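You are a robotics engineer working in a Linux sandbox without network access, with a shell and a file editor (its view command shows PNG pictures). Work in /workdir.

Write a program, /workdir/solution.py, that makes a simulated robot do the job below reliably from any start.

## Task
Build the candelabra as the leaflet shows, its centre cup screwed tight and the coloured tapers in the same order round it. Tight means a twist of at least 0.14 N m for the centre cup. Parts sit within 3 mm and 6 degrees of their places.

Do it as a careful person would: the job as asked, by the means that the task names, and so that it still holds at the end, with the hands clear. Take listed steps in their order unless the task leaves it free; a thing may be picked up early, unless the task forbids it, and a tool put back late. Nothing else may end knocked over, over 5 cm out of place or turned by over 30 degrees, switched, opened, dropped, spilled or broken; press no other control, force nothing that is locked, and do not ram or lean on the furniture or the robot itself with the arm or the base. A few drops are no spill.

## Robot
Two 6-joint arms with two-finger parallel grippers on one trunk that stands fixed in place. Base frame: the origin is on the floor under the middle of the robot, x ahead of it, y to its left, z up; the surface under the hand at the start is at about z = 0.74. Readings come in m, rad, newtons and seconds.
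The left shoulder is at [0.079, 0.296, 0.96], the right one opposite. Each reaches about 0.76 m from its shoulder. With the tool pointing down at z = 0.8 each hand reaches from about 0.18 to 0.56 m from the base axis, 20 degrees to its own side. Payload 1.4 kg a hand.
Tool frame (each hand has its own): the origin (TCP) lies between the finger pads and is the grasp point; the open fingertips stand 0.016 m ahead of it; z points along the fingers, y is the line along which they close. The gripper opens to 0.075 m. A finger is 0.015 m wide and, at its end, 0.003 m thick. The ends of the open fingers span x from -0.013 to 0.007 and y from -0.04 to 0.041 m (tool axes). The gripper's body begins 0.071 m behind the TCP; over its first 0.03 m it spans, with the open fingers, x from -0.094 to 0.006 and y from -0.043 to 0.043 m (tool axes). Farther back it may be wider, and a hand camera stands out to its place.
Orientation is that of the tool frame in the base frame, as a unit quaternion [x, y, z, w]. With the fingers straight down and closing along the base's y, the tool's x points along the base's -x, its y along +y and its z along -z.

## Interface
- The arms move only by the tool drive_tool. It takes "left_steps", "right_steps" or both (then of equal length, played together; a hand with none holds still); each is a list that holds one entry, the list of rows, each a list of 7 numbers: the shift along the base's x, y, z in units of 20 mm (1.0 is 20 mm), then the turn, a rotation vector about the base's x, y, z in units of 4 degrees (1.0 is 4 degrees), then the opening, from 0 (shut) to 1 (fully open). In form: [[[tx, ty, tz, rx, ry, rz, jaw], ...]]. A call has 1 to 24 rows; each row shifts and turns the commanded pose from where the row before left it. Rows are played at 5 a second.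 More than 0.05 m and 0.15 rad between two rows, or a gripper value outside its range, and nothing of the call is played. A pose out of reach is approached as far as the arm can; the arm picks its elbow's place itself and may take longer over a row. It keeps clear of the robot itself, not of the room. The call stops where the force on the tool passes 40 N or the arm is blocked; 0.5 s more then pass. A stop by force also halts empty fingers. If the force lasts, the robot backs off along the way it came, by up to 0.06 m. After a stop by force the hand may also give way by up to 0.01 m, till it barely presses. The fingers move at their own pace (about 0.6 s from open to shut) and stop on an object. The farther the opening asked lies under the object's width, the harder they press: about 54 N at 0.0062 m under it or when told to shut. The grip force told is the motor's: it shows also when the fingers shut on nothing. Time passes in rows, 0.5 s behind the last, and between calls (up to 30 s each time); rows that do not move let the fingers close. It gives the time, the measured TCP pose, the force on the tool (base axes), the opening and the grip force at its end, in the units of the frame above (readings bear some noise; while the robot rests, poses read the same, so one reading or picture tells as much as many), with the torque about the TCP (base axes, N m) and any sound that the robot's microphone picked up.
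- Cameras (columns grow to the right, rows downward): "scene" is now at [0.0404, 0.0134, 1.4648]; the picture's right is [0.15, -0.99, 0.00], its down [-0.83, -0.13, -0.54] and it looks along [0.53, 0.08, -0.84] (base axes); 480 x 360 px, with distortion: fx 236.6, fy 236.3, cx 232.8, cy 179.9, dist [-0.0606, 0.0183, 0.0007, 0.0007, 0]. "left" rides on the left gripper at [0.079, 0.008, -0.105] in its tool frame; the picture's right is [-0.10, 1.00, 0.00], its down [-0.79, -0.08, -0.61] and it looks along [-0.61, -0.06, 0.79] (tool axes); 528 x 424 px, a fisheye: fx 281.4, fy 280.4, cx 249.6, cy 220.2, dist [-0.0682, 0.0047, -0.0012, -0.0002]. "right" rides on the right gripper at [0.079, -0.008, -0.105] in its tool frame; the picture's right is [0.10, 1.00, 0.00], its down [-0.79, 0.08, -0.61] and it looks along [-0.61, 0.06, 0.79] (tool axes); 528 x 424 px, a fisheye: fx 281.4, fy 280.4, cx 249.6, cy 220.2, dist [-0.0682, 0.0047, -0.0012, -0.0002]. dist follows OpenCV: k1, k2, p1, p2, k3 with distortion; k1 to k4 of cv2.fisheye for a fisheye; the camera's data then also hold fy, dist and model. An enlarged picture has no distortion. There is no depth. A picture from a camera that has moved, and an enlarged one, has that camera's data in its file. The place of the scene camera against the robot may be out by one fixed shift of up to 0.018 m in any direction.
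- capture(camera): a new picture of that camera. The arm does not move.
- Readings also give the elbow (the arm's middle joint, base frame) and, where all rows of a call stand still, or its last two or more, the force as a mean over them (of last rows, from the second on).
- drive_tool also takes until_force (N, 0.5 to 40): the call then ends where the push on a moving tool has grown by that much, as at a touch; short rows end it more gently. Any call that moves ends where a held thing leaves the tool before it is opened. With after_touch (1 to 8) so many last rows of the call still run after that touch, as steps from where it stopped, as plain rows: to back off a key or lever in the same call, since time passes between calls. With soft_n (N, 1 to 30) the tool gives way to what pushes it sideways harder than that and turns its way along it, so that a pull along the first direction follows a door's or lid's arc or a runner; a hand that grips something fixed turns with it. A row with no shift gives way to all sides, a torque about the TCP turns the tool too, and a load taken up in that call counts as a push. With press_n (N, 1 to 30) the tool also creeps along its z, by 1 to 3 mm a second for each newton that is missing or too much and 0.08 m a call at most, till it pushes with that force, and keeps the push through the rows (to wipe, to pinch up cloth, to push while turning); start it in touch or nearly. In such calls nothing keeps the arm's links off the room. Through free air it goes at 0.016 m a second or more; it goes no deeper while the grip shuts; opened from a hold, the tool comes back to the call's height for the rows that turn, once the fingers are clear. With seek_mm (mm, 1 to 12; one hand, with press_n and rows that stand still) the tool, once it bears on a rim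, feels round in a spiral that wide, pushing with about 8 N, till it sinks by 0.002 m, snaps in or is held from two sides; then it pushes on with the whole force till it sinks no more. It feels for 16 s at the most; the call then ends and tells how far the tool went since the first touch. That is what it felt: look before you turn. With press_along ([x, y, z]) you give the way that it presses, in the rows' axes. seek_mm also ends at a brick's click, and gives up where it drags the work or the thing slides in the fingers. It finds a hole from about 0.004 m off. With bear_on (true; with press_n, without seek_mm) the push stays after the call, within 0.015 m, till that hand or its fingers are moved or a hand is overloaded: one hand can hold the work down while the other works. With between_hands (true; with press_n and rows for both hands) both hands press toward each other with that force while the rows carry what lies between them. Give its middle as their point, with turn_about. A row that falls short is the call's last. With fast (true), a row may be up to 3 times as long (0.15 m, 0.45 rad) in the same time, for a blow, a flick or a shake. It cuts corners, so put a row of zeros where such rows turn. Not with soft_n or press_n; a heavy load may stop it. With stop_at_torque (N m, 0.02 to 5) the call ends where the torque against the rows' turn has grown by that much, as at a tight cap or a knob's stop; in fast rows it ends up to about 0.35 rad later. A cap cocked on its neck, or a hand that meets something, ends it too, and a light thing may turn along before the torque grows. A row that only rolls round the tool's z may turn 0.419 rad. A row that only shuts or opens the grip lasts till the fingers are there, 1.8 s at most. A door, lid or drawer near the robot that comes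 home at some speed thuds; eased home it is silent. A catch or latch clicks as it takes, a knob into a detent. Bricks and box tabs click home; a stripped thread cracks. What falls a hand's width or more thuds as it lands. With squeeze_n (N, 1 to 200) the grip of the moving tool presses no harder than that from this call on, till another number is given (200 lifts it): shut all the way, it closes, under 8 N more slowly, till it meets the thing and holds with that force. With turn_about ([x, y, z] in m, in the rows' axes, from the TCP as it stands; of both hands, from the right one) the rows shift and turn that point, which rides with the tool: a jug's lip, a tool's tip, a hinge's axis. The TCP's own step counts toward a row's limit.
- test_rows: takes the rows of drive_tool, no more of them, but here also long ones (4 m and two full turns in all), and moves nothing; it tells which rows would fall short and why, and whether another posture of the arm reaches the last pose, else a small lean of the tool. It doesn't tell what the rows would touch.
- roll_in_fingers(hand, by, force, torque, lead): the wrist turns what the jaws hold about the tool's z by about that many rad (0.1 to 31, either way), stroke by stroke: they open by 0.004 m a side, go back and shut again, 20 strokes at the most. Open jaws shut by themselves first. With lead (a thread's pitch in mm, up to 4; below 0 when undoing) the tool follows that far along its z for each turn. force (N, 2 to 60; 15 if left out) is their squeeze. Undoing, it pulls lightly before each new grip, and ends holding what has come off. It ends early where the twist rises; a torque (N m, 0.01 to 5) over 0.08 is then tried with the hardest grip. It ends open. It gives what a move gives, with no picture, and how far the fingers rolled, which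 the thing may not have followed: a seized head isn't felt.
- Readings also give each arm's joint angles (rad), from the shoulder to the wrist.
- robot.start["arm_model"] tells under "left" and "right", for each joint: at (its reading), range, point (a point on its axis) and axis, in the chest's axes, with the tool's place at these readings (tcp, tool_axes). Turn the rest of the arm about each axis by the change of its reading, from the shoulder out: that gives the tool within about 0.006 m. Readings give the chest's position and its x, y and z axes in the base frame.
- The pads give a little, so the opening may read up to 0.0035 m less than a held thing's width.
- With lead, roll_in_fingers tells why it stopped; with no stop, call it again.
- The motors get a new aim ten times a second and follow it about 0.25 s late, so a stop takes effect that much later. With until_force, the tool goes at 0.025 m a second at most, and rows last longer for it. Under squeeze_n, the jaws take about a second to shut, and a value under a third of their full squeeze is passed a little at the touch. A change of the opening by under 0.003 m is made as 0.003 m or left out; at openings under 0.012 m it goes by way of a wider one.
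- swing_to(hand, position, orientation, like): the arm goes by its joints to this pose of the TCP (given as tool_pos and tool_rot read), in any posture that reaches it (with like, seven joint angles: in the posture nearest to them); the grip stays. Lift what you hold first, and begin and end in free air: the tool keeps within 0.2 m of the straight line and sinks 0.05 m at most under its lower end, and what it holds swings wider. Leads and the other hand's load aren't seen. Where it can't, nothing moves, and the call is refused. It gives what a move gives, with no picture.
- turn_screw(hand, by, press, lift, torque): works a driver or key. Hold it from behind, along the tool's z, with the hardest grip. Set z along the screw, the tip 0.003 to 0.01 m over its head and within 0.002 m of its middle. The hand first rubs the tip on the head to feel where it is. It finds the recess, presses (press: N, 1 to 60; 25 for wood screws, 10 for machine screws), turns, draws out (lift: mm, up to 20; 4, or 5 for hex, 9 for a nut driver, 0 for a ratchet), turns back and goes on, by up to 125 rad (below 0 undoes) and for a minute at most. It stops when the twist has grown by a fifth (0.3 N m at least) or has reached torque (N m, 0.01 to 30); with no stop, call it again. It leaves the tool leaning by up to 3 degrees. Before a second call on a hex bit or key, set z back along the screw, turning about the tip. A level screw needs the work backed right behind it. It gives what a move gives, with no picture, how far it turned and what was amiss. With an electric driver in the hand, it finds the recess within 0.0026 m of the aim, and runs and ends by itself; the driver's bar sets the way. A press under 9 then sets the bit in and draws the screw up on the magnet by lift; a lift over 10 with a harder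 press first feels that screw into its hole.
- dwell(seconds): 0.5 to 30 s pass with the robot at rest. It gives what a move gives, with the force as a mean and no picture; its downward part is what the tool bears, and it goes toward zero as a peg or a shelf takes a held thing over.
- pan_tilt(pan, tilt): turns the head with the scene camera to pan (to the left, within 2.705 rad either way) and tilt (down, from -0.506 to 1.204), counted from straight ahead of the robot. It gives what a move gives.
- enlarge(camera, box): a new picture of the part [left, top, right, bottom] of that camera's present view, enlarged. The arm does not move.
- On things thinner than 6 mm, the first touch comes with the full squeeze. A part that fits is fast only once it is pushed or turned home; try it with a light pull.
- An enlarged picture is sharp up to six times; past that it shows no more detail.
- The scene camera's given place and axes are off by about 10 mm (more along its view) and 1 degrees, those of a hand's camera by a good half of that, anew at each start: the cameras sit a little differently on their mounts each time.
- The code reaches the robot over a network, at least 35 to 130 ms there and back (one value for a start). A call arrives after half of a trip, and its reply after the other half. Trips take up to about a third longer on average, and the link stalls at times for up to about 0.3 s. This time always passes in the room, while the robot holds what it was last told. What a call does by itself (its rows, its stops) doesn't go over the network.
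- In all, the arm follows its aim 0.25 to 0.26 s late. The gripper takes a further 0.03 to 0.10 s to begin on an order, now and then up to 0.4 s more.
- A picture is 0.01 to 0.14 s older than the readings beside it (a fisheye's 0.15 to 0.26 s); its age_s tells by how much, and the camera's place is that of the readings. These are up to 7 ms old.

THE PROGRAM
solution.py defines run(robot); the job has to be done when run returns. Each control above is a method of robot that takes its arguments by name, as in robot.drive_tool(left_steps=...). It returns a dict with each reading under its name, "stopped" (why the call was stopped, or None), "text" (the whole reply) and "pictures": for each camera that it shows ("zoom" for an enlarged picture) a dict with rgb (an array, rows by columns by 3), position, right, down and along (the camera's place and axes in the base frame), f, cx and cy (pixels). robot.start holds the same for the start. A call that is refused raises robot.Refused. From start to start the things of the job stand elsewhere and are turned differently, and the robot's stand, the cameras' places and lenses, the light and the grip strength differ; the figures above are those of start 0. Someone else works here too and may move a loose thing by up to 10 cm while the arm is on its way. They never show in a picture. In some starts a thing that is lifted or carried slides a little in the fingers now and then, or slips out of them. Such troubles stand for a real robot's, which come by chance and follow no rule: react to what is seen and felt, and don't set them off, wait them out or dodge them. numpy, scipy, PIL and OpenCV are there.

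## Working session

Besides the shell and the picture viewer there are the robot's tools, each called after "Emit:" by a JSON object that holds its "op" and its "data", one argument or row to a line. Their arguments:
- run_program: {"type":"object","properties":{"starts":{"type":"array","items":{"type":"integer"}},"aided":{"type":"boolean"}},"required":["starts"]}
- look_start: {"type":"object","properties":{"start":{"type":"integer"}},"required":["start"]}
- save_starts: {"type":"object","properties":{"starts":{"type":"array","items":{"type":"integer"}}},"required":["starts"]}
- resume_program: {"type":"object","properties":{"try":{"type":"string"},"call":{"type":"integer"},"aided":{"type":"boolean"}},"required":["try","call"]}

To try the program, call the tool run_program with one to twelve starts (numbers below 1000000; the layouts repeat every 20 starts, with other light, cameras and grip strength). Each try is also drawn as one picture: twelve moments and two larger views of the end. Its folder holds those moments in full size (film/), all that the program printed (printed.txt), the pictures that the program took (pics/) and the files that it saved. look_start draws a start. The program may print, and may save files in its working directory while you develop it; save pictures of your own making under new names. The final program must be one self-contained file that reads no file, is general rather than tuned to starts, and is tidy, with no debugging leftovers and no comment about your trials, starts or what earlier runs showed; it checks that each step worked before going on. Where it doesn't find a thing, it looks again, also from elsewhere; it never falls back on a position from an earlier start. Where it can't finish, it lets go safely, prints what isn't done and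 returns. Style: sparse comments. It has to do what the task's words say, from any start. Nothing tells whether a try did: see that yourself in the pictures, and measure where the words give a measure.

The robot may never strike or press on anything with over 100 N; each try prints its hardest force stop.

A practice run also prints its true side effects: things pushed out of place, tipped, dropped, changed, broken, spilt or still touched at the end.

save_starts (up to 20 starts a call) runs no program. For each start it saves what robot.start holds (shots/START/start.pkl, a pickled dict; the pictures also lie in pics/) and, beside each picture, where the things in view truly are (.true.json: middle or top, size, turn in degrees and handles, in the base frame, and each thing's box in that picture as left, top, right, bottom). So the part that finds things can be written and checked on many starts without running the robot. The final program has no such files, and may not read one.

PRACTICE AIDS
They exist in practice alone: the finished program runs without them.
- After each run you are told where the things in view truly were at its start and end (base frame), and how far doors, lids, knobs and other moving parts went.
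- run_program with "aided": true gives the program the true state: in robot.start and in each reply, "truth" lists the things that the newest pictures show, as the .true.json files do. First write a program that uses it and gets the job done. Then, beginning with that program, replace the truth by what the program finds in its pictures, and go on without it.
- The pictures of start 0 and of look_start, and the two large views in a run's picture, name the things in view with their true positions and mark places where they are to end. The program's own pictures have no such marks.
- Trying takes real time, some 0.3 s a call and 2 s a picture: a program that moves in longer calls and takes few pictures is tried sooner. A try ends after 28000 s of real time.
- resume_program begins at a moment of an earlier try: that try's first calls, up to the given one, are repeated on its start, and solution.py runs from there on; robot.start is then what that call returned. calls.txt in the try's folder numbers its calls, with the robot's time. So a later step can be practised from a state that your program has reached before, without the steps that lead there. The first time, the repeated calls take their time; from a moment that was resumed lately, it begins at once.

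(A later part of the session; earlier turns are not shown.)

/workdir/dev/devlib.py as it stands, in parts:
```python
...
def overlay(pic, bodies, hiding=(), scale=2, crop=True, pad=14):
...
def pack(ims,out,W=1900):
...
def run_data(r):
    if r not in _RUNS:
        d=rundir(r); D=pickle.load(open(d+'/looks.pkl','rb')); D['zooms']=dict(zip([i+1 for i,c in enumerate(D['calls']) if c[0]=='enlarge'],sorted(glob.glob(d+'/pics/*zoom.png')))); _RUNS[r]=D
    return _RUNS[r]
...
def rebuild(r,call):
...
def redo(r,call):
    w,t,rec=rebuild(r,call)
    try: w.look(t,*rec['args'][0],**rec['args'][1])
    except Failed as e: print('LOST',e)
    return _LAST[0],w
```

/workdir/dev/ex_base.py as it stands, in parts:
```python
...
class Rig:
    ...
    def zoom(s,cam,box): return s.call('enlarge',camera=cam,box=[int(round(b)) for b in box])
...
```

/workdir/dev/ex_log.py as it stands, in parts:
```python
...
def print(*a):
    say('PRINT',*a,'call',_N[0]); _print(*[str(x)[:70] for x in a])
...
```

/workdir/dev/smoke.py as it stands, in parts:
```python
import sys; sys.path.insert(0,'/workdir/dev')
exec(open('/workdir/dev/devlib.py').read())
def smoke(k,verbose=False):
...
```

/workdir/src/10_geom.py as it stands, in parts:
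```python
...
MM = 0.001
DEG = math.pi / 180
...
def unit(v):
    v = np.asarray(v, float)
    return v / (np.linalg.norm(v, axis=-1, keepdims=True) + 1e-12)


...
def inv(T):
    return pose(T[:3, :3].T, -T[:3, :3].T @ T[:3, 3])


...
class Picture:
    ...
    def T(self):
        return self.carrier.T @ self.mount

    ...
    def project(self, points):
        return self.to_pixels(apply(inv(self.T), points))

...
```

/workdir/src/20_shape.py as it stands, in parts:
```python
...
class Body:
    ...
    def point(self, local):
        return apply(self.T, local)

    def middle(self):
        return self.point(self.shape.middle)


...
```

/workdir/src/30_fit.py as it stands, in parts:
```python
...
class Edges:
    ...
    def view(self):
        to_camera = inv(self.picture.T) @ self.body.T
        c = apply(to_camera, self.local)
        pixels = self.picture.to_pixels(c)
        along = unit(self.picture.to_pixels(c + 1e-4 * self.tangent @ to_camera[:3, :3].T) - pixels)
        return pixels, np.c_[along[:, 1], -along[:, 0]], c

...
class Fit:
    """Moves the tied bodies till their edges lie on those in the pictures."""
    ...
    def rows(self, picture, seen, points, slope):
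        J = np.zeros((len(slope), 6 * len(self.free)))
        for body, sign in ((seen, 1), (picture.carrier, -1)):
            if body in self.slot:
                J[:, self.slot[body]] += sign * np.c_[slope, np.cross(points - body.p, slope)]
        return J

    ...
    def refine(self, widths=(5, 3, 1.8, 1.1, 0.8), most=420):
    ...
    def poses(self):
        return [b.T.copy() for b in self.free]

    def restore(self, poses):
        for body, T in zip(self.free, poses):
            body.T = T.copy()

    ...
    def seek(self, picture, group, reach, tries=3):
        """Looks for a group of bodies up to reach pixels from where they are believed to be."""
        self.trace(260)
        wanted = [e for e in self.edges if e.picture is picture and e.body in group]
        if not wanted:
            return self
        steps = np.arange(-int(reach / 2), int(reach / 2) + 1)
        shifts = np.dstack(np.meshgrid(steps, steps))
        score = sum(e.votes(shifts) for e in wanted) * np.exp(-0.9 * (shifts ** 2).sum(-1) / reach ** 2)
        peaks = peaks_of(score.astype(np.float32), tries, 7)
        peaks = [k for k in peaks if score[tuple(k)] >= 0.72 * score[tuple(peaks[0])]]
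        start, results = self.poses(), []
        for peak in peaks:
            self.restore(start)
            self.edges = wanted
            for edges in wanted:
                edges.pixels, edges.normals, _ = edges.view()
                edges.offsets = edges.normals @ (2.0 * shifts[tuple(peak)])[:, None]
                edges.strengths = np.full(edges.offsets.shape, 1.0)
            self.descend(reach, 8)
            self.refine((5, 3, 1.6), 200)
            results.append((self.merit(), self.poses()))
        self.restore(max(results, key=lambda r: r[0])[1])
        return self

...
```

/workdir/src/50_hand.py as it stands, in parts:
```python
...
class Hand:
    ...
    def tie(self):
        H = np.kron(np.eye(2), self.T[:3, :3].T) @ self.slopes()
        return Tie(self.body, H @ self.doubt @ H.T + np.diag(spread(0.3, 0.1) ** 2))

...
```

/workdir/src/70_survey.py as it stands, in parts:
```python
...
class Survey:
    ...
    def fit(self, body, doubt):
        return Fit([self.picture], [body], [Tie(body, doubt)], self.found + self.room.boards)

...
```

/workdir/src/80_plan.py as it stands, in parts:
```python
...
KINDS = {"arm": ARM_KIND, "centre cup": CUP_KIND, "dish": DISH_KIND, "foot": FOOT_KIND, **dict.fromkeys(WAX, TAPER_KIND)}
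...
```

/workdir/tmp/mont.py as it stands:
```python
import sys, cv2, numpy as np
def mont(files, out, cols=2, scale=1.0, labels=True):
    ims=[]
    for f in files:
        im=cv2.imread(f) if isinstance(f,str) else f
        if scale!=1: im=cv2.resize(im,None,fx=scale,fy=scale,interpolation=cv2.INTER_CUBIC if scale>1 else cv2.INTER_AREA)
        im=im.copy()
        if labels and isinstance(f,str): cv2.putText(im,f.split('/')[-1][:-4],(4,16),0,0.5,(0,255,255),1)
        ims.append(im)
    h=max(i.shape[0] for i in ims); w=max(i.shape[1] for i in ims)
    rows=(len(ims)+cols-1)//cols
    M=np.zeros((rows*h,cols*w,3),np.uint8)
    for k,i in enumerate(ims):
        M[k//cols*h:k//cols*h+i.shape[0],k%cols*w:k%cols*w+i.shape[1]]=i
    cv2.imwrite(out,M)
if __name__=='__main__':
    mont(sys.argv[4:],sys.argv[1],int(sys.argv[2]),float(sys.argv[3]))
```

```bash
cd /workdir && grep -vE "^   #.*drive_tool" runs/014_start6/log.txt | cut -c1-140 | head -150
```

```text
   #5 pan_tilt t=7.8 l n=0 F=[0.5 0.0 0.2] w=75.1  
   #6 capture t=0.0 l n=0 F=[] w=0.0  
>> recover call 6
>> recover call 6
SURVEY call 15 found 15 members 0 foot [0.510 0.076 0.740] 52  3s ['yellow', 'orange', 'pink', 'blue', 'teal']
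>> slide_foot foot   call 15
>> take foot  call 15
   route 1 nodes
LOOK #17 ok foot moved [3.5 -9.2 1.0] [1.8 1.2 -2.1] fo0.70/350 bo0.76/239 te0.85/110 pi0.85/121 wh0.00/0 0.7s
LOOK #19 ok foot moved [-0.9 -0.2 -0.0] [0.1 0.1 0.0] fo0.71/339 bo0.77/200 te0.85/109 pi0.85/131 wh0.00/0 0.4s
LOOK #27 ok foot moved [3.3 0.2 1.0] [0.1 0.1 -0.6] fo0.72/335 bo0.81/300 te0.78/40 pi0.00/0 bo0.00/0 0.3s
   next_move left arm at [0.560 0.440 0.770] tilt 3 lean 30 -> [0.377 0.058 0.827]
>> take arm  call 27
   route 2 nodes
LOOK #29 ok arm moved [1.5 7.3 0.2] [-1.7 0.8 -0.4] ar0.82/292 bo0.70/159 ar0.64/294 ar0.77/76 ar0.00/0 0.3s
LOOK #31 ok arm moved [-0.4 -1.7 1.1] [0.2 0.3 0.6] ar0.80/271 bo0.64/113 ar0.69/292 ar0.64/51 ar0.00/0 0.3s
LOOK #37 ok arm moved [0.3 0.3 0.5] [-0.1 0.2 0.5] held [0.3 0.3 0.5] [-0.1 0.2 0.5] ar0.77/292 bo0.66/125 ar0.73/272 ar0.57/17 ar0.00/0 0.3
>> mount arm call 37
   route 2 nodes
LOOK #39 ok foot moved [-0.9 -4.1 -2.2] [0.4 -0.2 0.1] held [-0.0 0.0 0.3] [-0.4 -0.1 -0.1] fo0.75/319 ar0.76/279 bo0.76/293 te0.85/142 pi0.
LOOK #43 ok foot moved [-0.4 0.2 -0.5] [-0.0 -0.0 0.0] held [0.3 0.1 -0.5] [0.4 -0.2 0.3] fo0.75/281 ar0.73/282 bo0.77/222 te0.85/103 pi0.00
   lower to 24.0: [-0.3 0.9 23.3] [-0.2 0.2 -0.2]
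LOOK #45 ok foot moved [-0.3 0.0 0.3] [-0.0 -0.0 0.1] held [-0.1 -0.1 -0.1] [0.1 0.1 -0.1] fo0.75/277 ar0.75/281 bo0.78/224 te0.86/124 pi0.0
   lower to 14.0: [1.2 0.5 20.6] [-0.2 -0.3 0.1]
LOOK #51 ok foot moved [0.1 0.6 -0.1] [-0.1 -0.0 -0.1] held [0.1 0.1 0.0] [0.0 -0.0 0.1] fo0.75/281 ar0.74/282 bo0.77/223 te0.86/118 pi0.00/
   lower to 24.0: [-0.8 -0.3 22.6] [-0.3 -0.6 0.5]
LOOK #53 ok foot moved [-0.0 0.0 -0.1] [0.0 0.0 0.0] held [-0.2 -0.1 -0.1] [-0.1 -0.1 -0.2] fo0.75/269 ar0.77/258 bo0.76/220 te0.85/109 pi0.
   lower to 14.0: [-0.7 0.1 16.8] [-0.4 -1.1 0.5]
LOOK #55 ok foot moved [-0.1 -0.8 0.3] [0.1 0.1 -0.1] held [-0.1 -0.1 0.1] [0.0 0.2 -0.1] fo0.76/280 ar0.75/241 bo0.79/204 te0.84/68 pi0.00/
   lower to -2.0: [-0.5 0.0 3.7] [-0.2 -0.4 0.3]
LOOK #57 ok foot moved [-0.2 0.7 -0.1] [-0.0 -0.0 0.0] held [0.1 0.0 0.0] [-0.0 0.2 0.0] fo0.76/287 ar0.73/235 bo0.78/202 te0.82/57 pi0.00/0
   lower to -4.0: [-0.7 0.1 -0.3] [0.1 -0.1 0.2]
LOOK #61 ok arm moved [0.9 0.4 -1.4] [1.2 0.9 -1.2] ar0.77/301 fo0.73/243 bo0.76/298 te0.84/108 pi0.00/0 0.3s
   mount RESULT arm ok [-0.5 -0.2 0.1 1.0 1.5 0.4]
   next_move left arm at [0.408 0.406 0.770] tilt 3 lean 0 -> [0.357 0.045 0.827]
>> take arm  call 61
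   route 1 nodes
LOOK #63 ok arm moved [7.0 2.8 0.5] [-1.6 1.0 -0.6] ar0.77/265 bo0.68/231 ar0.62/284 ar0.73/306 ar0.60/162 0.4s
LOOK #65 ok arm moved [-0.9 -1.6 0.6] [0.0 0.8 0.2] ar0.71/280 bo0.64/345 ar0.63/272 ar0.73/288 ar0.51/72 0.4s
LOOK #69 ok arm moved [-0.7 -0.0 0.8] [-0.2 -0.1 -0.2] held [-0.7 -0.0 0.8] [-0.2 -0.1 -0.2] ar0.64/252 bo0.68/315 ar0.54/146 ar0.74/293 ar0
>> mount arm call 69
   route 2 nodes
LOOK #72 ok foot moved [0.8 1.6 -1.0] [-0.4 -0.2 0.1] held [-0.0 -0.2 0.3] [0.7 -0.2 0.6] fo0.70/273 ar0.67/244 ar0.63/110 bo0.87/89 te0.00/
LOOK #78 ok foot moved [-1.0 1.1 -0.5] [-0.1 0.0 0.3] held [0.0 0.1 0.2] [-0.2 -0.2 -0.0] fo0.69/285 ar0.65/244 ar0.63/110 bo0.85/65 te0.00/
   lower to 24.0: [-0.6 0.9 23.9] [0.1 -0.3 0.1]
LOOK #80 ok foot moved [-0.5 0.1 0.1] [-0.0 -0.0 -0.0] held [-0.1 0.0 0.1] [-0.1 0.1 -0.0] fo0.68/285 ar0.64/244 ar0.62/109 bo0.85/66 te0.00
   lower to 24.0: [-0.7 0.7 23.8] [0.2 -0.3 0.1]
LOOK #82 ok foot moved [-0.3 0.3 -0.0] [-0.0 0.1 0.1] held [0.0 -0.0 -0.1] [0.0 -0.2 0.0] fo0.69/285 ar0.64/244 ar0.62/107 bo0.85/64 te0.00/
   lower to 24.0: [-0.6 0.7 23.9] [-0.0 -0.3 0.1]
LOOK #84 ok foot moved [0.2 0.7 0.1] [-0.1 -0.0 0.0] held [-0.1 -0.3 -0.4] [0.5 0.3 0.0] fo0.68/280 ar0.64/229 ar0.61/110 bo0.85/63 te0.00/0
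   lower to 14.0: [-0.8 -0.1 17.0] [0.2 0.1 0.1]
LOOK #86 ok foot moved [-0.6 0.2 -0.1] [0.0 -0.1 -0.1] held [-0.1 0.0 0.4] [-0.1 -0.1 0.0] fo0.67/289 ar0.64/215 ar0.61/112 bo0.85/62 te0.00
   lower to -2.0: [-0.4 -0.3 2.0] [0.1 0.5 0.2]
LOOK #88 ok foot moved [0.1 -0.0 0.1] [0.0 0.0 -0.0] held [0.1 0.1 0.1] [0.0 -0.1 0.1] fo0.68/290 ar0.63/208 ar0.64/111 bo0.84/61 te0.00/0 0
   lower to -4.0: [-0.5 -0.1 -1.0] [-0.0 0.7 0.0]
LOOK #92 ok arm moved [-0.2 -0.1 -0.6] [0.2 -1.1 0.1] ar0.64/270 bo0.84/62 ar0.61/107 fo0.68/306 te0.00/0 0.2s
   mount RESULT arm ok [0.2 0.0 -0.3 0.6 1.1 0.1]
   next_move left arm at [0.508 0.428 0.770] tilt 2 lean 30 -> [0.368 0.083 0.828]
>> take arm  call 92
   route 2 nodes
LOOK #95 ok arm moved [1.5 2.5 3.1] [-1.3 0.4 -1.3] ar0.70/269 bo0.70/292 ar0.59/267 ar0.00/0 ce0.00/0 0.2s
LOOK #97 ok arm moved [-1.5 -1.8 0.2] [0.1 1.6 -0.9] ar0.73/243 bo0.70/229 ar0.60/290 ar0.00/0 ce0.00/0 0.2s
LOOK #101 ok arm moved [-0.0 -0.1 0.7] [0.3 -0.2 0.5] held [-0.0 -0.1 0.7] [0.3 -0.2 0.5] ar0.75/301 bo0.68/185 ar0.68/268 ar0.00/0 ce0.00/0
>> mount arm call 101
   route 2 nodes
LOOK #103 ok foot moved [-0.1 -2.3 1.4] [0.3 0.2 -0.1] held [0.2 0.1 0.1] [-0.3 -0.0 -0.0] fo0.71/303 ar0.66/295 ar0.70/258 ar0.81/272 bo0.7
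LOOK #111 ok foot moved [-1.3 0.7 -0.1] [0.1 -0.1 -0.3] held [0.2 0.1 -0.0] [-0.1 -0.2 0.1] fo0.70/293 ar0.67/295 ar0.71/211 ar0.78/287 bo0.
   lower to 24.0: [-1.4 1.8 22.7] [-0.5 -0.1 -0.3]
LOOK #114 ok foot moved [-0.2 0.7 0.2] [-0.1 0.0 -0.1] held [0.0 0.0 0.0] [-0.0 0.1 -0.0] fo0.71/296 ar0.68/294 ar0.72/217 ar0.78/286 bo0.80
   lower to 24.0: [-0.7 0.8 23.2] [-0.6 -0.0 0.2]
LOOK #117 ok foot moved [0.3 -0.7 0.0] [0.1 0.1 0.1] held [-0.1 -0.1 -0.2] [0.0 0.1 -0.2] fo0.69/297 ar0.69/294 ar0.71/225 ar0.78/286 bo0.80
   lower to 24.0: [0.3 -0.4 24.7] [-1.2 -0.1 0.4]
LOOK #119 ok foot moved [0.3 0.1 0.1] [-0.0 0.1 -0.1] held [-0.5 -0.3 -0.1] [0.3 0.4 -0.3] fo0.71/295 ar0.69/263 ar0.70/222 ar0.81/272 bo0.8
   lower to 14.0: [-0.7 0.3 15.3] [0.3 0.8 0.4]
LOOK #121 ok foot moved [-0.2 0.3 0.2] [-0.0 -0.0 0.1] held [-0.1 -0.0 0.2] [0.1 0.0 0.1] fo0.68/304 ar0.71/248 ar0.65/193 ar0.80/251 bo0.81
   lower to -2.0: [-1.0 0.0 1.4] [1.1 1.2 -0.0]
LOOK #123 ok foot moved [0.6 0.3 0.3] [0.0 0.1 0.2] held [0.0 0.0 -0.0] [-0.0 0.1 -0.1] fo0.69/303 ar0.72/245 ar0.64/185 ar0.77/248 bo0.81/3
   lower to -4.0: [-1.0 0.1 -0.3] [1.1 1.3 0.1]
LOOK #127 ok arm moved [1.1 0.6 -0.8] [-0.1 -0.5 -0.6] ar0.70/302 ar0.62/215 fo0.71/237 ar0.73/200 bo0.76/269 0.4s
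   mount RESULT arm ok [-0.0 -0.5 -0.4 -0.7 1.4 0.4]
   next_move left arm at [0.357 0.395 0.770] tilt 3 lean 0 -> [0.339 0.058 0.827]
>> take arm  call 127
   route 1 nodes
LOOK #129 ok arm moved [1.5 -1.6 2.2] [0.8 1.2 0.1] ar0.75/266 bo0.63/253 ar0.51/101 ce0.67/94 bo0.00/0 0.2s
LOOK #131 ok arm moved [-1.1 0.9 0.9] [-0.4 0.3 0.2] ar0.73/276 bo0.62/184 ar0.43/6 ce0.67/76 bo0.00/0 0.2s
LOOK #138 ok arm moved [1.2 0.0 1.2] [-0.8 0.5 0.3] held [1.2 0.0 1.2] [-0.8 0.5 0.3] ar0.69/200 bo0.68/99 ar0.47/23 ce0.00/0 bo0.00/0 0.2s
>> mount arm call 138
   route 3 nodes
LOOK #140 ok foot moved [2.6 -0.2 -0.5] [0.4 0.8 0.4] held [0.3 -1.0 -5.5] [0.5 -2.7 0.6] fo0.72/292 ar0.66/204 ar0.67/104 ar0.54/205 ar0.30
LOOK #148 ok foot moved [-2.0 0.3 0.2] [-0.0 0.2 -0.6] held [-1.0 1.7 1.3] [-0.0 0.4 -1.1] fo0.72/245 ar0.66/204 ar0.66/78 ar0.00/0 ar0.53/9
   lower to 24.0: [0.9 -1.2 21.0] [0.9 -0.6 0.6]
LOOK #155 ok foot moved [0.9 -0.8 -0.0] [0.1 0.1 -0.2] held [-0.0 -0.1 0.8] [-0.2 0.3 0.1] fo0.71/255 ar0.68/203 ar0.61/75 ar0.52/102 ar0.00
   lower to 24.0: [-1.2 -1.2 23.2] [1.6 -0.6 -0.3]
LOOK #162 ok foot moved [1.7 -0.6 0.1] [0.0 0.1 0.4] held [-0.0 0.0 0.1] [-0.0 0.0 0.0] fo0.72/253 ar0.67/201 ar0.62/75 ar0.49/123 ar0.00/0 
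   lower to 24.0: [-1.3 -0.8 24.5] [1.8 -0.5 0.3]
LOOK #164 ok foot moved [0.3 -0.1 0.3] [-0.1 0.0 0.1] held [-0.0 0.1 -0.7] [0.2 -0.3 -0.1] fo0.72/277 ar0.68/198 ar0.63/87 ar0.51/90 ar0.00/
   lower to 14.0: [0.1 -0.3 16.1] [1.2 -0.5 0.2]
LOOK #166 ok foot moved [0.4 -0.6 0.0] [0.0 0.0 0.3] held [-0.2 -0.2 -0.4] [-0.2 -0.4 0.2] fo0.74/273 ar0.71/195 ar0.68/103 ar0.32/77 ar0.00
   lower to -2.0: [0.2 -0.3 0.1] [-0.4 -0.9 0.1]
LOOK #170 ok arm moved [-1.7 1.9 -0.9] [0.5 -2.2 -0.2] ar0.75/280 ar0.69/150 fo0.72/415 ar0.64/78 ar0.47/40 0.3s
   mount RESULT arm ok [-0.1 0.2 0.9 1.0 -1.2 0.3]
   next_move left arm at [0.459 0.418 0.771] tilt 2 lean 15 -> [0.346 0.084 0.828]
>> take arm  call 170
   route 2 nodes
LOOK #172 ok arm moved [1.2 0.5 2.5] [-0.3 0.7 -0.6] ar0.65/269 bo0.69/352 ce0.75/170 ar0.00/0 ar0.00/0 0.3s
LOOK #174 ok arm moved [-0.6 -1.2 0.8] [0.2 0.5 0.1] ar0.64/279 bo0.68/307 ce0.80/83 ar0.00/0 fo0.00/0 0.2s
LOOK #178 ok arm moved [-0.1 -0.0 0.4] [0.1 0.0 0.4] held [-0.1 -0.0 0.4] [0.1 0.0 0.4] ar0.70/291 bo0.67/290 ce0.80/91 ar0.00/0 ar0.00/0 0.
>> mount arm call 178
   route 3 nodes
LOOK #180 ok foot moved [3.6 -1.7 -0.9] [0.1 0.6 -0.1] held [-0.1 -0.1 -0.3] [0.2 0.2 -0.2] fo0.70/277 ar0.72/285 ar0.61/93 ar0.74/241 ar0.5
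LOOK #182 ok foot moved [0.2 -0.6 -0.5] [0.2 -0.0 0.1] held [0.1 0.1 0.3] [-0.2 -0.2 0.1] fo0.72/240 ar0.73/285 ar0.62/130 ar0.71/143 ar0.56
   lower to 24.0: [0.4 -0.1 23.6] [0.1 -0.2 0.3]
LOOK #184 ok foot moved [0.1 -0.2 0.0] [0.1 -0.1 0.4] held [-0.2 -0.2 -0.2] [0.2 0.1 -0.1] fo0.71/232 ar0.70/285 ar0.63/133 ar0.69/137 ar0.5
   lower to 14.0: [0.3 0.9 19.7] [0.4 -0.5 0.5]
LOOK #189 ok foot moved [-0.8 0.2 0.1] [-0.1 0.1 -0.6] held [0.2 0.1 0.1] [-0.1 -0.1 0.1] fo0.72/237 ar0.72/285 ar0.71/135 ar0.64/134 ar0.56
   lower to 24.0: [0.2 1.4 23.7] [-0.2 0.3 -0.8]
LOOK #191 ok foot moved [-0.9 0.2 0.3] [-0.0 0.1 -0.2] held [-0.0 -0.0 -0.0] [0.0 0.0 -0.0] fo0.73/236 ar0.72/285 ar0.64/131 ar0.71/135 ar0.
   lower to 24.0: [-0.4 0.7 24.0] [-0.1 0.5 -0.3]
LOOK #193 ok foot moved [0.3 -0.1 0.4] [-0.1 -0.1 0.1] held [-0.2 -0.2 -0.3] [0.2 0.1 -0.1] fo0.71/234 ar0.72/285 ar0.64/131 ar0.70/140 ar0.
   lower to 14.0: [0.3 0.5 20.0] [0.4 0.2 0.4]
LOOK #197 ok foot moved [-0.1 0.1 -0.0] [0.0 0.1 0.0] held [0.1 0.2 0.4] [-0.2 -0.1 0.1] fo0.73/240 ar0.72/285 ar0.64/130 ar0.70/135 ar0.56/
   lower to 24.0: [0.2 0.0 22.8] [0.0 0.6 -0.4]
LOOK #199 ok foot moved [-0.0 -0.1 0.0] [-0.1 -0.1 -0.1] held [-0.0 -0.1 -0.4] [0.1 0.3 -0.2] fo0.72/235 ar0.72/285 ar0.65/134 ar0.68/138 ar
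   lower to 14.0: [0.7 -0.4 19.8] [0.5 0.3 -0.3]
LOOK #206 ok foot moved [0.8 -0.3 -0.2] [0.1 0.2 0.0] held [0.1 0.0 0.2] [-0.0 -0.3 0.2] fo0.72/240 ar0.73/285 ar0.65/131 ar0.72/150 ar0.57/
   lower to 24.0: [0.2 -1.0 23.4] [0.2 1.5 0.1]
LOOK #213 ok foot moved [-0.2 -0.4 -0.4] [0.0 0.1 -0.2] held [0.0 -0.0 -0.1] [0.1 0.0 0.0] fo0.73/231 ar0.73/285 ar0.63/131 ar0.71/136 ar0.5
   lower to 24.0: [-0.9 1.2 24.0] [0.6 1.9 -0.3]
LOOK #220 ok foot moved [-0.0 0.5 0.3] [-0.1 0.0 -0.1] held [0.0 0.1 0.2] [-0.2 -0.1 0.0] fo0.72/237 ar0.72/285 ar0.65/131 ar0.70/138 ar0.57
   lower to 24.0: [0.0 -0.3 23.7] [0.5 1.7 -0.8]
LOOK #222 ok foot moved [0.2 -0.1 0.3] [-0.1 -0.1 0.1] held [-0.3 -0.1 -0.2] [0.2 0.1 -0.2] fo0.71/225 ar0.70/285 ar0.66/130 ar0.70/134 ar0.
   lower to 14.0: [0.2 0.7 19.8] [1.4 1.5 -0.7]
LOOK #229 ok foot moved [0.4 -0.5 -0.5] [0.2 0.0 -0.1] held [0.2 0.1 0.1] [-0.1 -0.0 0.1] fo0.72/238 ar0.73/285 ar0.65/126 ar0.70/142 ar0.57
   lower to 24.0: [-0.1 -0.7 23.9] [1.0 2.5 -0.4]
LOOK #236 ok foot moved [-0.4 -0.2 0.1] [0.0 -0.0 -0.0] held [0.0 0.0 0.1] [-0.0 -0.0 0.0] fo0.72/239 ar0.72/285 ar0.65/129 ar0.71/137 ar0.5
   lower to 24.0: [-0.4 -0.6 23.9] [0.9 2.5 -0.5]
LOOK #243 ok foot moved [-0.3 0.2 0.1] [-0.0 0.1 -0.2] held [0.0 0.1 0.2] [-0.1 0.0 -0.0] fo0.72/239 ar0.70/285 ar0.64/130 ar0.68/138 ar0.57
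   lower to 24.0: [0.1 -0.1 23.6] [0.9 2.3 -0.8]
LOOK #245 ok foot moved [1.3 -0.3 -0.2] [0.1 0.1 0.6] held [-0.3 -0.4 -0.6] [0.6 0.0 -0.1] fo0.71/224 ar0.77/255 ar0.65/130 ar0.71/131 ar0.5
   lower to 14.0: [-1.1 -0.2 12.4] [1.5 1.8 0.1]
LOOK #247 ok foot moved [0.2 -0.5 0.1] [-0.2 -0.1 -0.5] held [-0.1 -0.0 0.1] [0.0 0.0 -0.0] fo0.68/242 ar0.77/244 ar0.65/126 ar0.66/133 ar0.
   lower to -2.0: [-0.8 -0.6 -0.8] [0.7 0.3 -0.7]
LOOK #251 ok arm moved [0.3 1.8 -1.0] [0.8 -0.4 -0.9] ar0.75/294 ar0.68/134 ar0.64/137 fo0.68/221 ar0.71/182 0.5s
   mount RESULT arm ok [0.3 0.1 -0.0 -1.1 -0.7 0.1]
   next_move left centre cup at [0.479 0.333 0.748] tilt 0 lean 30 -> [0.358 0.067 0.841]
>> take centre cup  call 251
   route 1 nodes
LOOK #253 ok centre cup moved [-0.1 0.5 0.3] [0.2 0.7 0.2] ce0.80/388 bo0.75/102 ar0.00/0 ar0.00/0 ar0.00/0 0.2s
LOOK #255 ok centre cup moved [-1.4 -0.3 1.3] [0.1 0.2 0.1] ce0.77/391 bo0.71/78 ar0.00/0 ar0.00/0 ar0.00/0 0.2s
LOOK #259 ok centre cup moved [-0.0 -0.1 -0.3] [0.1 0.1 -0.0] held [-0.0 -0.1 -0.3] [0.1 0.1 -0.0] ce0.76/384 bo0.82/51 ar0.73/103 ar0.00/0 
```

```bash
cd /workdir && cat > dev/sm.py <<'E'
import sys,re,glob
# compact story of runs
for d in sorted(sum([glob.glob(f'/workdir/runs/{a}*') for a in sys.argv[1:]],[])):
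    out=[]; low=[]
    def flush():
        if low: out.append('('+' '.join(low)+')'); low.clear()
    for l in open(d+'/log.txt'):
        if m:=re.match(r'   next_move (\w)\w+ (.*) at .* tilt (\d+) lean (-?\d+)',l): flush(); out.append('\n %s %s t%s l%s'%(m[1].upper(),m[2],m[3],m[4]))
        elif m:=re.match(r'>> (mount|screw|slide_foot) .*call (\d+)',l): flush(); out.append('%s#%s'%(m[1][0],m[2]))
        elif m:=re.match(r'   lower to (\S+): \[(\S+) (\S+) (\S+)\]',l): low.append('%.0f'%float(m[4]))
        elif m:=re.match(r'   mount RESULT .*? (ok|CROOKED)(.*)',l): flush(); out.append(m[1])
        elif m:=re.match(r'LOOK #(\d+) LOST (\w+)',l): flush(); out.append('LOST#%s'%m[1])
        elif m:=re.match(r'PRINT (.*) call (\d+)',l): flush(); out.append('[%s#%s]'%(m[1].replace('Trouble: ','').replace('the ','').replace(' is not where it was expected','?')[:40],m[2]))
        elif m:=re.match(r'SURVEY call (\d+) found (\d+) members (\d+)',l): flush(); out.append('S%s/%s'%(m[2],m[3]))
        elif m:=re.match(r'   twist (\S+) z (\S+) yaw \S+ tq (\S+)',l):
            if float(m[3])>.25: out.append('tq%s@%s'%(m[3],m[2]))
        elif 'sound' in l: flush(); out.append('SOUND'+l.split()[0])
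        elif l.startswith('Traceback'): out.append('CRASH')
    flush(); print(d.split('/')[-1],' '.join(out))
E
python3 dev/sm.py 014_start6 014_start21 014_start23 | cut -c1-420
```

```text
014_start21 S19/0 s#13 
 L arm t3 l30 m#34 (29 25 17 2 -0) ok 
 L arm t3 l45 m#63 (22 24 22 23 23 25 22 22 24 25 22 25 22 25 22 22 24 25 23 22 23 26 22 25 16 11 9 5) ok 
 L arm t3 l15 m#215 (26 26 28 27 28 13) LOST#246 [foot?.#246] S19/2 m#254 (24 23 23 26 23 24 23 22 25 24 23 29 24 25) LOST#337 [foot?.#337] S19/2 m#345 (25 22 23 18 25) LOST#378 [foot?.#378] S19/2 m#386 (24 23 24 23 23 23 24 24 19 23 24 24 24 24 24 24 23 26 27 23 25 24 25 25 25) LOST#540 [foot?.#540] S19/2 m#549 LOST#559 [foot?.#559] S19/2 m#567 LOST#577 [foot?.#577] S19/2 m#585 (24 22) LOST#603 [foot?.#603] S19/2 m#
014_start23 [boards are not in sight.#12] [boards are not in sight.#18] [boards are not in sight.#24] S15/0 s#31 
 L arm t3 l30 m#52 (24 24 17 1 -0) ok 
 L arm t11 l45 m#84 (25 23 16 14 14 13) CROOKED 
 L arm t4 l30 m#111 (23 25 12 -0) ok 
 L arm t3 l0 m#147 (23 25 18 25 24 23 20 24 24 25 20 24 23 24 20 24 22 23 18 24 24 25 20 24 22 22 19) [arm does not go in.#294] S15/2 m#303 (22 21 21 22 11 -1) ok 
 L arm t3 l15 m#346 (22 21 23 16 8 8 8) CROOKED 
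 L arm t1 l30 m#382 (25 21 23 24 23 21 24 24 22 20 23 22 23 21 24 22 24 20 23 24 20 26 27 25 21) [arm does not go in.#520] S13/3 m#528 LOST#531 [foot?.#531] [boards are not in sight.#539] [boards are not in sight.#545] S15/3 m#551 (24 14 8 8 8) CROOKED 
 L arm t3 l30 m#577 (23 24 21 24 23 23 18 25 24 24 21 21 22 24 14 10 9 8) ok 
 L arm t3 l30 m#683 (22 23 16 0) ok 
 L centre cup t0 l30 m#710 (10 7 4) ok s#728 tq0.26@99.10 tq0.26@100.17 tq0.27@100.07 tq0.34@100.02 tq0.52@100.05 
 R dish t17 l45 m#858 LOST#860 [arm?.#860] S13/6 m#868 LOST#871 [arm?.#871] [boards are not in sight.#879] S15/6 m#885 LOST#888 [arm?.#888] [Not done: dish not in place, dish not in#888]
014_start6 S15/0 s#15 
 L arm t3 l30 m#37 (23 21 23 17 4 -0) ok 
 L arm t3 l0 m#69 (24 24 24 17 2 -1) ok 
 L arm t2 l30 m#101 (23 23 25 15 1 -0) ok 
 L arm t3 l0 m#138 (21 23 24 16 0) ok 
 L arm t2 l15 m#178 (24 20 24 24 20 23 20 23 24 24 20 24 24 24 12 -1) ok 
 L centre cup t0 l30 m#259 (15 15 4 4) ok s#281 tq0.27@100.50 tq0.30@100.28 tq0.41@100.64 
 R dish t16 l30 m#419 LOST#421 [arm?.#421] S15/6 m#429 LOST#432 [arm?.#432] S15/6 m#440 LOST#443 [arm?.#443] S15/6 m#451 LOST#454 [arm?.#454] S15/6 m#462 LOST#465 [arm?.#465] S15/6 m#473 LOST#476 [arm?.#476] S15/6 m#484 LOST#487 [arm?.#487] S15/6 m#495 LOST#498 [arm?.#498] S15/6 m#506 LOST#509 [arm?.#509] S15/6 m#517 LOST#520 [arm?.#520] S15/6 m#528 LOST#531 [arm?.#531] S15/6 m#539 LOST#542 [arm?.#542] [Not done: dis
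```

```bash
cd /workdir && python3 - <<'E'
import cv2,numpy as np
a=cv2.imread('runs/014_start20/m0012.png'); print(a.shape)
z=cv2.imread('runs/014_start20/pics/014_zoom.png'); s=cv2.imread('runs/014_start20/pics/007_scene.png')
a=cv2.resize(a,None,fx=.6,fy=.6,interpolation=cv2.INTER_AREA)
M=np.zeros((max(a.shape[0],360),a.shape[1]+480,3),np.uint8); M[:a.shape[0],:a.shape[1]]=a; M[:z.shape[0],a.shape[1]:]=z[:,:480]
cv2.imwrite('tmp/a.png',M)
E
```

```text
(567, 1339, 3)
```

View /workdir/tmp/a.png

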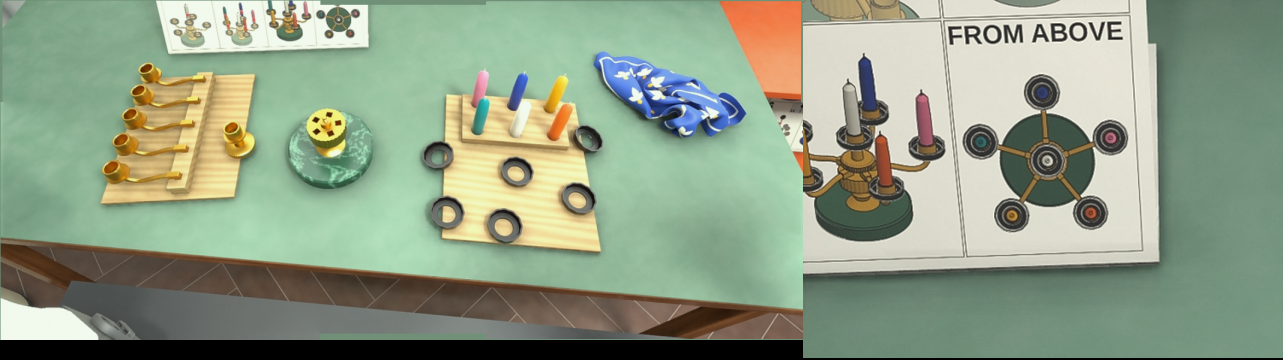

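```bash
cd /workdir && python3 - <<'E'
import cv2,numpy as np
fs=['014_start6/o0421','014_start23/o0860','014_start21/o0246','014_start23/o0531']
ims=[cv2.imread(f'runs/{f}.jpg') for f in fs]
cv2.imwrite('tmp/a.png',np.vstack([np.hstack(ims[:2]),np.hstack(ims[2:])]))
E
grep -h "LOST" runs/014_start6/log.txt | head -1 | cut -c1-190; grep -h "LOST" runs/014_start23/log.txt | cut -c1-190;  grep -h "LOST" runs/014_start21/log.txt | head -3| cut -c1-190
```

```text
LOOK #421 LOST arm moved [0.0 0.0 0.0] [0.0 0.0 0.0] held [0.0 0.0 0.0] [0.0 0.0 0.0] ar0.17/228 di0.72/215 ar0.21/148 ar0.00/0 fo0.18/105 0.7s
LOOK #531 LOST foot moved [0.0 0.0 0.0] [0.0 0.0 0.0] held [0.0 0.0 0.0] [0.0 0.0 0.0] fo0.27/256 ar0.80/282 ar0.77/251 ar0.12/144 ar0.47/73 1.3s
LOOK #860 LOST arm moved [0.0 0.0 0.0] [0.0 0.0 0.0] held [0.0 0.0 0.0] [0.0 0.0 0.0] ar0.19/286 di0.76/153 ar0.27/31 ar0.43/121 fo0.11/301 1.1s
LOOK #871 LOST arm moved [0.0 0.0 0.0] [0.0 0.0 0.0] held [0.0 0.0 0.0] [0.0 0.0 0.0] ar0.17/290 di0.73/156 ar0.22/115 ar0.42/26 fo0.12/254 1.5s
LOOK #888 LOST arm moved [0.0 0.0 0.0] [0.0 0.0 0.0] held [0.0 0.0 0.0] [0.0 0.0 0.0] ar0.17/286 di0.72/154 ar0.67/91 ar0.43/30 fo0.13/257 1.1s
LOOK #246 LOST foot moved [0.0 0.0 0.0] [0.0 0.0 0.0] held [0.0 0.0 0.0] [0.0 0.0 0.0] fo0.41/162 ar0.62/189 ar0.84/148 ar0.00/0 bo0.00/0 1.7s
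LOOK #337 LOST foot moved [0.0 0.0 0.0] [0.0 0.0 0.0] held [0.0 0.0 0.0] [0.0 0.0 0.0] fo0.40/135 ar0.58/247 ar0.85/221 ar0.00/0 bo0.00/0 1.3s
LOOK #378 LOST foot moved [0.0 0.0 0.0] [0.0 0.0 0.0] held [0.0 0.0 0.0] [0.0 0.0 0.0] fo0.39/132 ar0.60/207 ar0.86/222 ar0.00/0 bo0.00/0 1.2s
```

View /workdir/tmp/a.png

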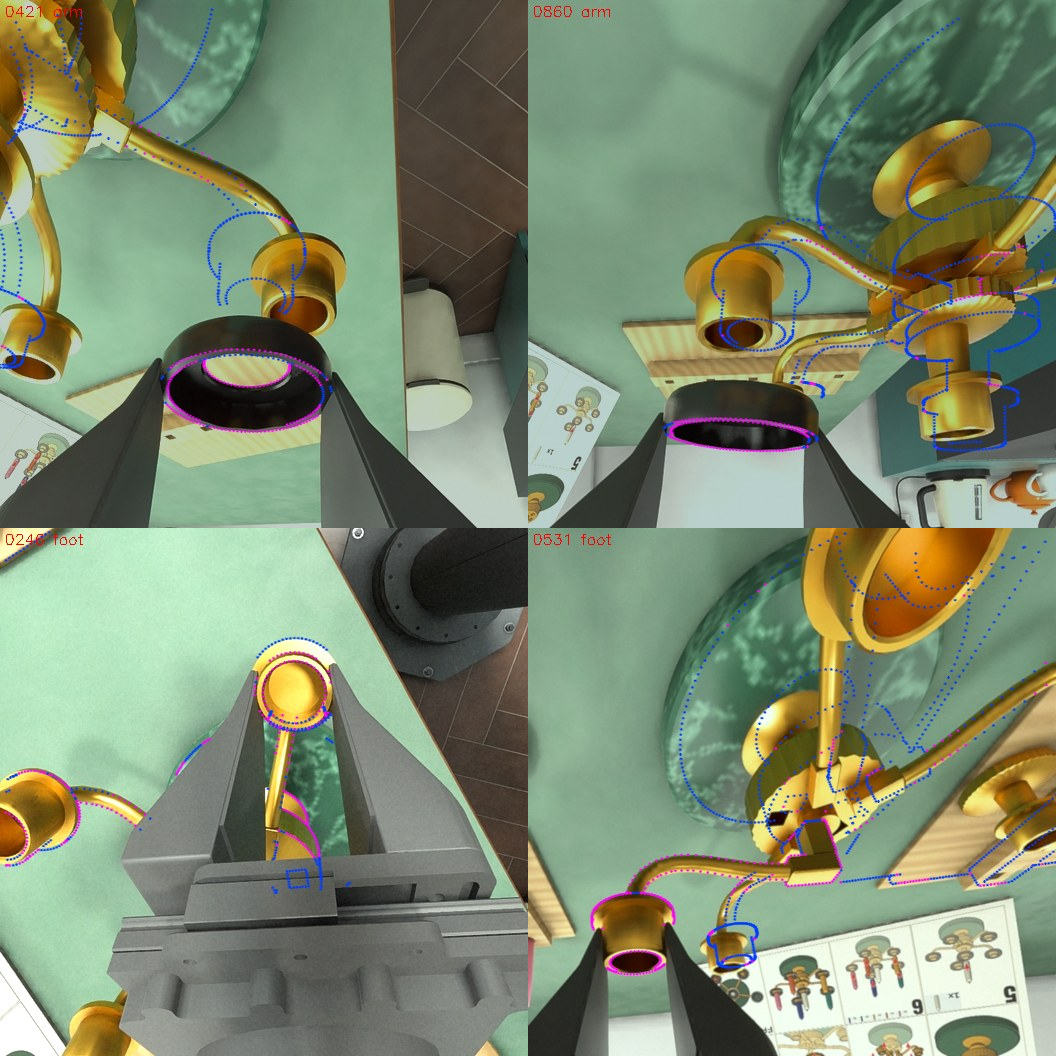

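```bash
cd /workdir && cat > tmp/t8.py <<'E'
import re,glob,sys
for d in sorted(sum([glob.glob(f'/workdir/runs/{a}*') for a in sys.argv[1:]],[])):
    cur=None; rows=[]
    def flush():
        if rows: print('  ',cur,' '.join(rows[:9])); rows.clear()
    print(d[-10:])
    for l in open(d+'/log.txt'):
        if m:=re.match(r'>> mount (.*) call (\d+)',l): flush(); cur=m[1]+'#'+m[2]
        if m:=re.match(r'   lower to (\S+): \[(\S+) (\S+) (\S+)\] \[(\S+) (\S+) (\S+)\]',l):
            v=list(map(float,m.groups()))
            if cur.startswith('arm') and v[0]<20: rows.append('%.1f,%.1f@%.0f'%tuple(v[1:4])+('(%.0f,%.0f,%.0f)'%tuple(v[4:]) if v[3]<15 else ''))
    flush()
E
python3 tmp/t8.py 014_start23 014_start21
```

```text
14_start21
   arm#34 -0.6,-0.2@17 -0.7,0.4@2(1,-0,-0) -0.8,0.5@-0(1,0,-0)
   arm#63 1.0,-0.1@22 -2.2,-1.8@22 0.1,-0.3@22 3.1,1.2@22 5.9,0.9@23 6.9,3.8@22 -0.3,-0.7@16 0.2,-2.0@11(-0,-1,1) 0.2,-2.0@9(0,-0,1)
   arm#215 0.4,0.3@27 -1.8,-0.7@13(-0,3,0)
   arm#254 0.8,0.7@23 -0.3,1.9@23 -1.3,0.9@23
   arm#345 0.9,-0.6@18
   arm#386 -0.2,1.2@23 0.1,-0.8@24 -1.3,2.5@24 -1.1,0.8@24 0.7,2.4@23 -2.1,3.0@25
   arm#611 -0.0,-0.6@15(0,2,0) -1.3,-0.3@5(-0,2,0)
   arm#633 0.8,1.4@22 0.1,1.1@22 0.9,3.9@22
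14_start23
   arm#52 -0.7,-0.2@17 -0.9,0.2@1(0,1,0) -0.9,0.3@-0(0,1,-0)
   arm#84 -0.5,-0.4@16 -0.6,-0.3@14(1,2,0) -0.6,-0.4@14(1,2,-0) -0.6,-0.4@13(0,2,0)
   arm#111 -0.8,0.0@12(-1,2,-0) -1.2,0.0@-0(-2,1,0)
   arm#147 0.3,-0.9@18 1.9,1.7@20 -1.3,0.6@20 -0.2,1.0@20 0.6,-0.7@18 -0.2,0.4@20 -1.5,-2.6@19
   arm#303 -0.7,-1.1@21 -0.6,0.3@11(-0,-0,0) -0.0,0.2@-1(0,-2,0)
   arm#346 2.2,1.8@21 0.3,-0.5@16 0.2,-0.0@8(0,-0,-1) 0.2,-0.2@8(0,-0,-1) 0.2,-0.2@8(0,0,-1)
   arm#382 0.7,0.6@21 3.0,1.0@21 -0.2,-0.4@20 -1.8,-0.6@21 1.1,1.3@20 -1.1,0.4@20 -1.6,0.6@21
   arm#551 -0.7,-0.2@14(-0,1,-0) -0.8,-0.0@8(-0,2,0) -0.8,-0.1@8(-0,2,0) -0.8,-0.1@8(-0,2,0)
   arm#577 -0.7,-2.1@21 -0.5,-0.2@18 -2.1,-0.2@21 -1.0,1.1@14(2,-3,-2) -1.1,1.2@10(2,-2,-1) -1.2,1.2@9(2,-1,-1) -1.3,1.2@8(1,-1,-1)
   arm#683 -0.9,0.0@16 -1.0,-0.1@0(1,1,-0)
```

```bash
cd /workdir && cat > tmp/t9.py <<'E'
exec(open('/workdir/dev/devlib.py').read())
_seek=Fit.seek
def seek(self,pic,group,reach,tries=3):
    print('seek',[b.name for b in group],'reach %.0f'%reach); r=_seek(self,pic,group,reach,tries); self.refine((1.5,),200); print('  ->',['%.2f'%b.match for b in self.shown],'strain %.0f'%self.strain); return r
Fit.seek=seek
for r,c in (('014_start6',421),('014_start23',860)):
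    w,t,rec=rebuild(r,c); print(np.sqrt(np.diag(np.linalg.inv(w.hand.tie().weight)))/np.repeat([MM,DEG],3))
    redo(r,c)
E
python3 tmp/t9.py; grep -B12 "LOOK #421" runs/014_start6/log.txt | grep -v "#.*drive" | cut -c1-170
```

```text
[6.2942 7.9941 7.9046 0.9567 1.634  0.9975]
seek ['arm', 'arm', 'arm', 'foot', 'centre cup', 'arm'] reach 64
  -> ['0.75', '0.69', '0.00', '0.54', '0.27', '0.00'] strain 8
seek ['dish'] reach 16
  -> ['0.18', '0.71', '0.17', '0.00', '0.19', '0.32', '0.00'] strain 10
seek ['arm', 'arm', 'arm', 'foot', 'centre cup', 'arm'] reach 91
  -> ['0.75', '0.68', '0.00', '0.51', '0.22', '0.00'] strain 8
seek ['dish'] reach 43
  -> ['0.15', '0.70', '0.16', '0.00', '0.19', '0.31', '0.00'] strain 8
LOST the arm is not where it was expected
[7.653  3.9535 7.6113 0.9276 0.8846 0.8912]
seek ['arm', 'arm', 'arm', 'foot', 'centre cup', 'board'] reach 61
  -> ['0.74', '0.38', '0.64', '0.62', '0.67', '0.00'] strain 36
seek ['dish'] reach 16
  -> ['0.20', '0.75', '0.32', '0.34', '0.11', '0.21', '0.00'] strain 19
seek ['arm', 'arm', 'arm', 'foot', 'centre cup', 'board'] reach 62
  -> ['0.74', '0.38', '0.64', '0.62', '0.67', '0.00'] strain 36
seek ['dish'] reach 39
  -> ['0.18', '0.76', '0.35', '0.34', '0.10', '0.25', '0.00'] strain 18
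LOST the arm is not where it was expected
   route 1 nodes
LOOK #413 ok dish moved [-3.8 1.4 -1.9] [-1.7 0.4 2.5] di0.65/267 bo0.81/65 or0.00/0 wh0.00/0 ye0.00/0 0.2s
LOOK #415 ok dish moved [-1.3 -1.4 -0.6] [0.3 0.1 0.5] di0.66/263 bo0.79/42 or0.00/0 wh0.00/0 ye0.00/0 0.1s
LOOK #419 ok dish moved [-0.9 -0.0 0.4] [0.3 -0.5 -0.2] held [-0.9 -0.0 0.4] [0.3 -0.5 -0.2] di0.75/240 bo0.80/53 or0.00/0 wh0.00/0 ye0.00/0 0.1s
>> mount dish call 419
   route 3 nodes
LOOK #421 LOST arm moved [0.0 0.0 0.0] [0.0 0.0 0.0] held [0.0 0.0 0.0] [0.0 0.0 0.0] ar0.17/228 di0.72/215 ar0.21/148 ar0.00/0 fo0.18/105 0.7s
```

```bash
cd /workdir && python3 - <<'E'
s=open('src/30_fit.py').read()
s=s.replace('''        start, results = self.poses(), []
        for peak in peaks:
            self.restore(start)
            self.edges = wanted
            for edges in wanted:
                edges.pixels, edges.normals, _ = edges.view()
                edges.offsets = edges.normals @ (2.0 * shifts[tuple(peak)])[:, None]
''','''        start, results = self.poses(), []
        steady = [e for e in self.edges if e.body not in group and e.body.match > 0.55]
        for peak in peaks:
            self.restore(start)
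            self.edges = wanted + steady
            for edges in self.edges:
                edges.pixels, edges.normals, _ = edges.view()
                edges.offsets = edges.normals @ (2.0 * shifts[tuple(peak)])[:, None] * (edges in wanted)
''')
open('src/30_fit.py','w').write(s)
E
cat > dev/zoom.py <<'E'
exec(open('/workdir/dev/devlib.py').read())
# zoom.py run:call ... -> crops round the looked-at point
ims=[]; R=int(os.environ.get('R',60)); S=int(os.environ.get('S',3))
for a in sys.argv[1:]:
    r,cs=a.split(':')
    for c in cs.split(','):
        D=run_data(r); c=min((x['call'] for x in D['looks'] if x['call']>=int(c))); fit,w=redo(r,c); pic=fit.pictures[0]; rec=[x for x in D['looks'] if x['call']==c][0]
        pt=rec['args'][0][0] if rec['args'][0] else fit.shown[0].middle()
        if w.hand.held and rec['args'][0]: pt=w.hand.held.point(KINDS[w.hand.held.name].tip)
        px=pic.project(pt); im=overlay(pic,fit.shown,fit.others,S,False)
        im=cv2.getRectSubPix(im,(2*R*S,2*R*S),tuple(px*S)); cv2.putText(im,f'{r[-2:]}:{c}',(3,14),0,.5,(0,0,255),2); ims.append(im)
        ray=unit(pt-pic.T[:3,3]); print(c,'elev %.0f'%(math.asin(-ray[2])/DEG),' '.join('%s%.2f'%(b.name[:2],b.match) for b in fit.shown[:4]))
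pack(ims,'/workdir/tmp/a.png',int(os.environ.get('W',1450)))
E
grep -E "lower to 14" -B1 runs/014_start23/log.txt | grep -v "^--" | cut -c1-50 | paste - - | awk '{print $2,$(NF-6),$(NF-5),$(NF-4),$(NF-3)}' | head -24 | tr '\n' ';'; echo;  grep -E "lower to 14" -B1 runs/014_start21/log.txt | grep LOOK | head -9| cut -c6-10 | tr '\n' ' '; grep -E "lower to 14" -B1 runs/014_start23/log.txt | grep LOOK | cut -c6-10 | tr '\n' ' '
```

```text
#67 14.0: [-0.7 -0.2 16.6];#92 14.0: [-0.5 -0.4 16.3];#130 14.0: [-0.8 0.0 12.5];#160 14.0: [0.3 -0.9 17.5];#183 14.0: [1.9 1.7 20.5];#206 14.0: [-1.3 0.6 20.4];#229 14.0: [-0.2 1.0 19.9];#252 14.0: [0.6 -0.7 18.5];#275 14.0: [-0.2 0.4 20.5];#294 14.0: [-1.5 -2.6 19.2];#322 14.0: [-0.7 -1.1 20.6];#331 14.0: [-0.6 0.3 11.2];#356 14.0: [2.2 1.8 20.7];#363 14.0: [0.3 -0.5 15.7];#389 14.0: [0.7 0.6 20.6];#412 14.0: [3.0 1.0 20.6];#435 14.0: [-0.2 -0.4 19.9];#458 14.0: [-1.8 -0.6 20.7];#481 14.0: [1.1 1.3 20.5];#496 14.0: [-1.1 0.4 20.5];#520 14.0: [-1.6 0.6 20.7];#558 14.0: [-0.7 -0.2 14.1];#596 14.0: [-0.7 -2.1 20.7];#619 14.0: [-0.5 -0.2 17.6];
#47 o #76 o #99 o #118  #141  #164  #187  #197  #235  #67 o #92 o #130  #160  #183  #206  #229  #252  #275  #294  #322  #331  #356  #363  #389  #412  #435  #458  #481  #496  #520  #558  #596  #619  #642  #665  #695  #720  
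```

```bash
cd /workdir && python3 dev/zoom.py 014_start23:160,229,275,435 014_start21:76,118,164,197
```

```text
160 elev 66 fo0.67 ar0.65 ar0.79 ar0.74
229 elev 67 fo0.67 ar0.65 ar0.78 ar0.77
275 elev 67 fo0.67 ar0.65 ar0.77 ar0.79
435 elev 39 fo0.67 ar0.82 ar0.59 ar0.82
76 elev 46 fo0.73 ar0.76 ar0.58 bo0.00
118 elev 45 fo0.73 ar0.76 ar0.57 bo0.00
164 elev 44 fo0.74 ar0.75 ar0.55 bo0.00
197 elev 45 fo0.74 ar0.76 ar0.55 bo0.00
```

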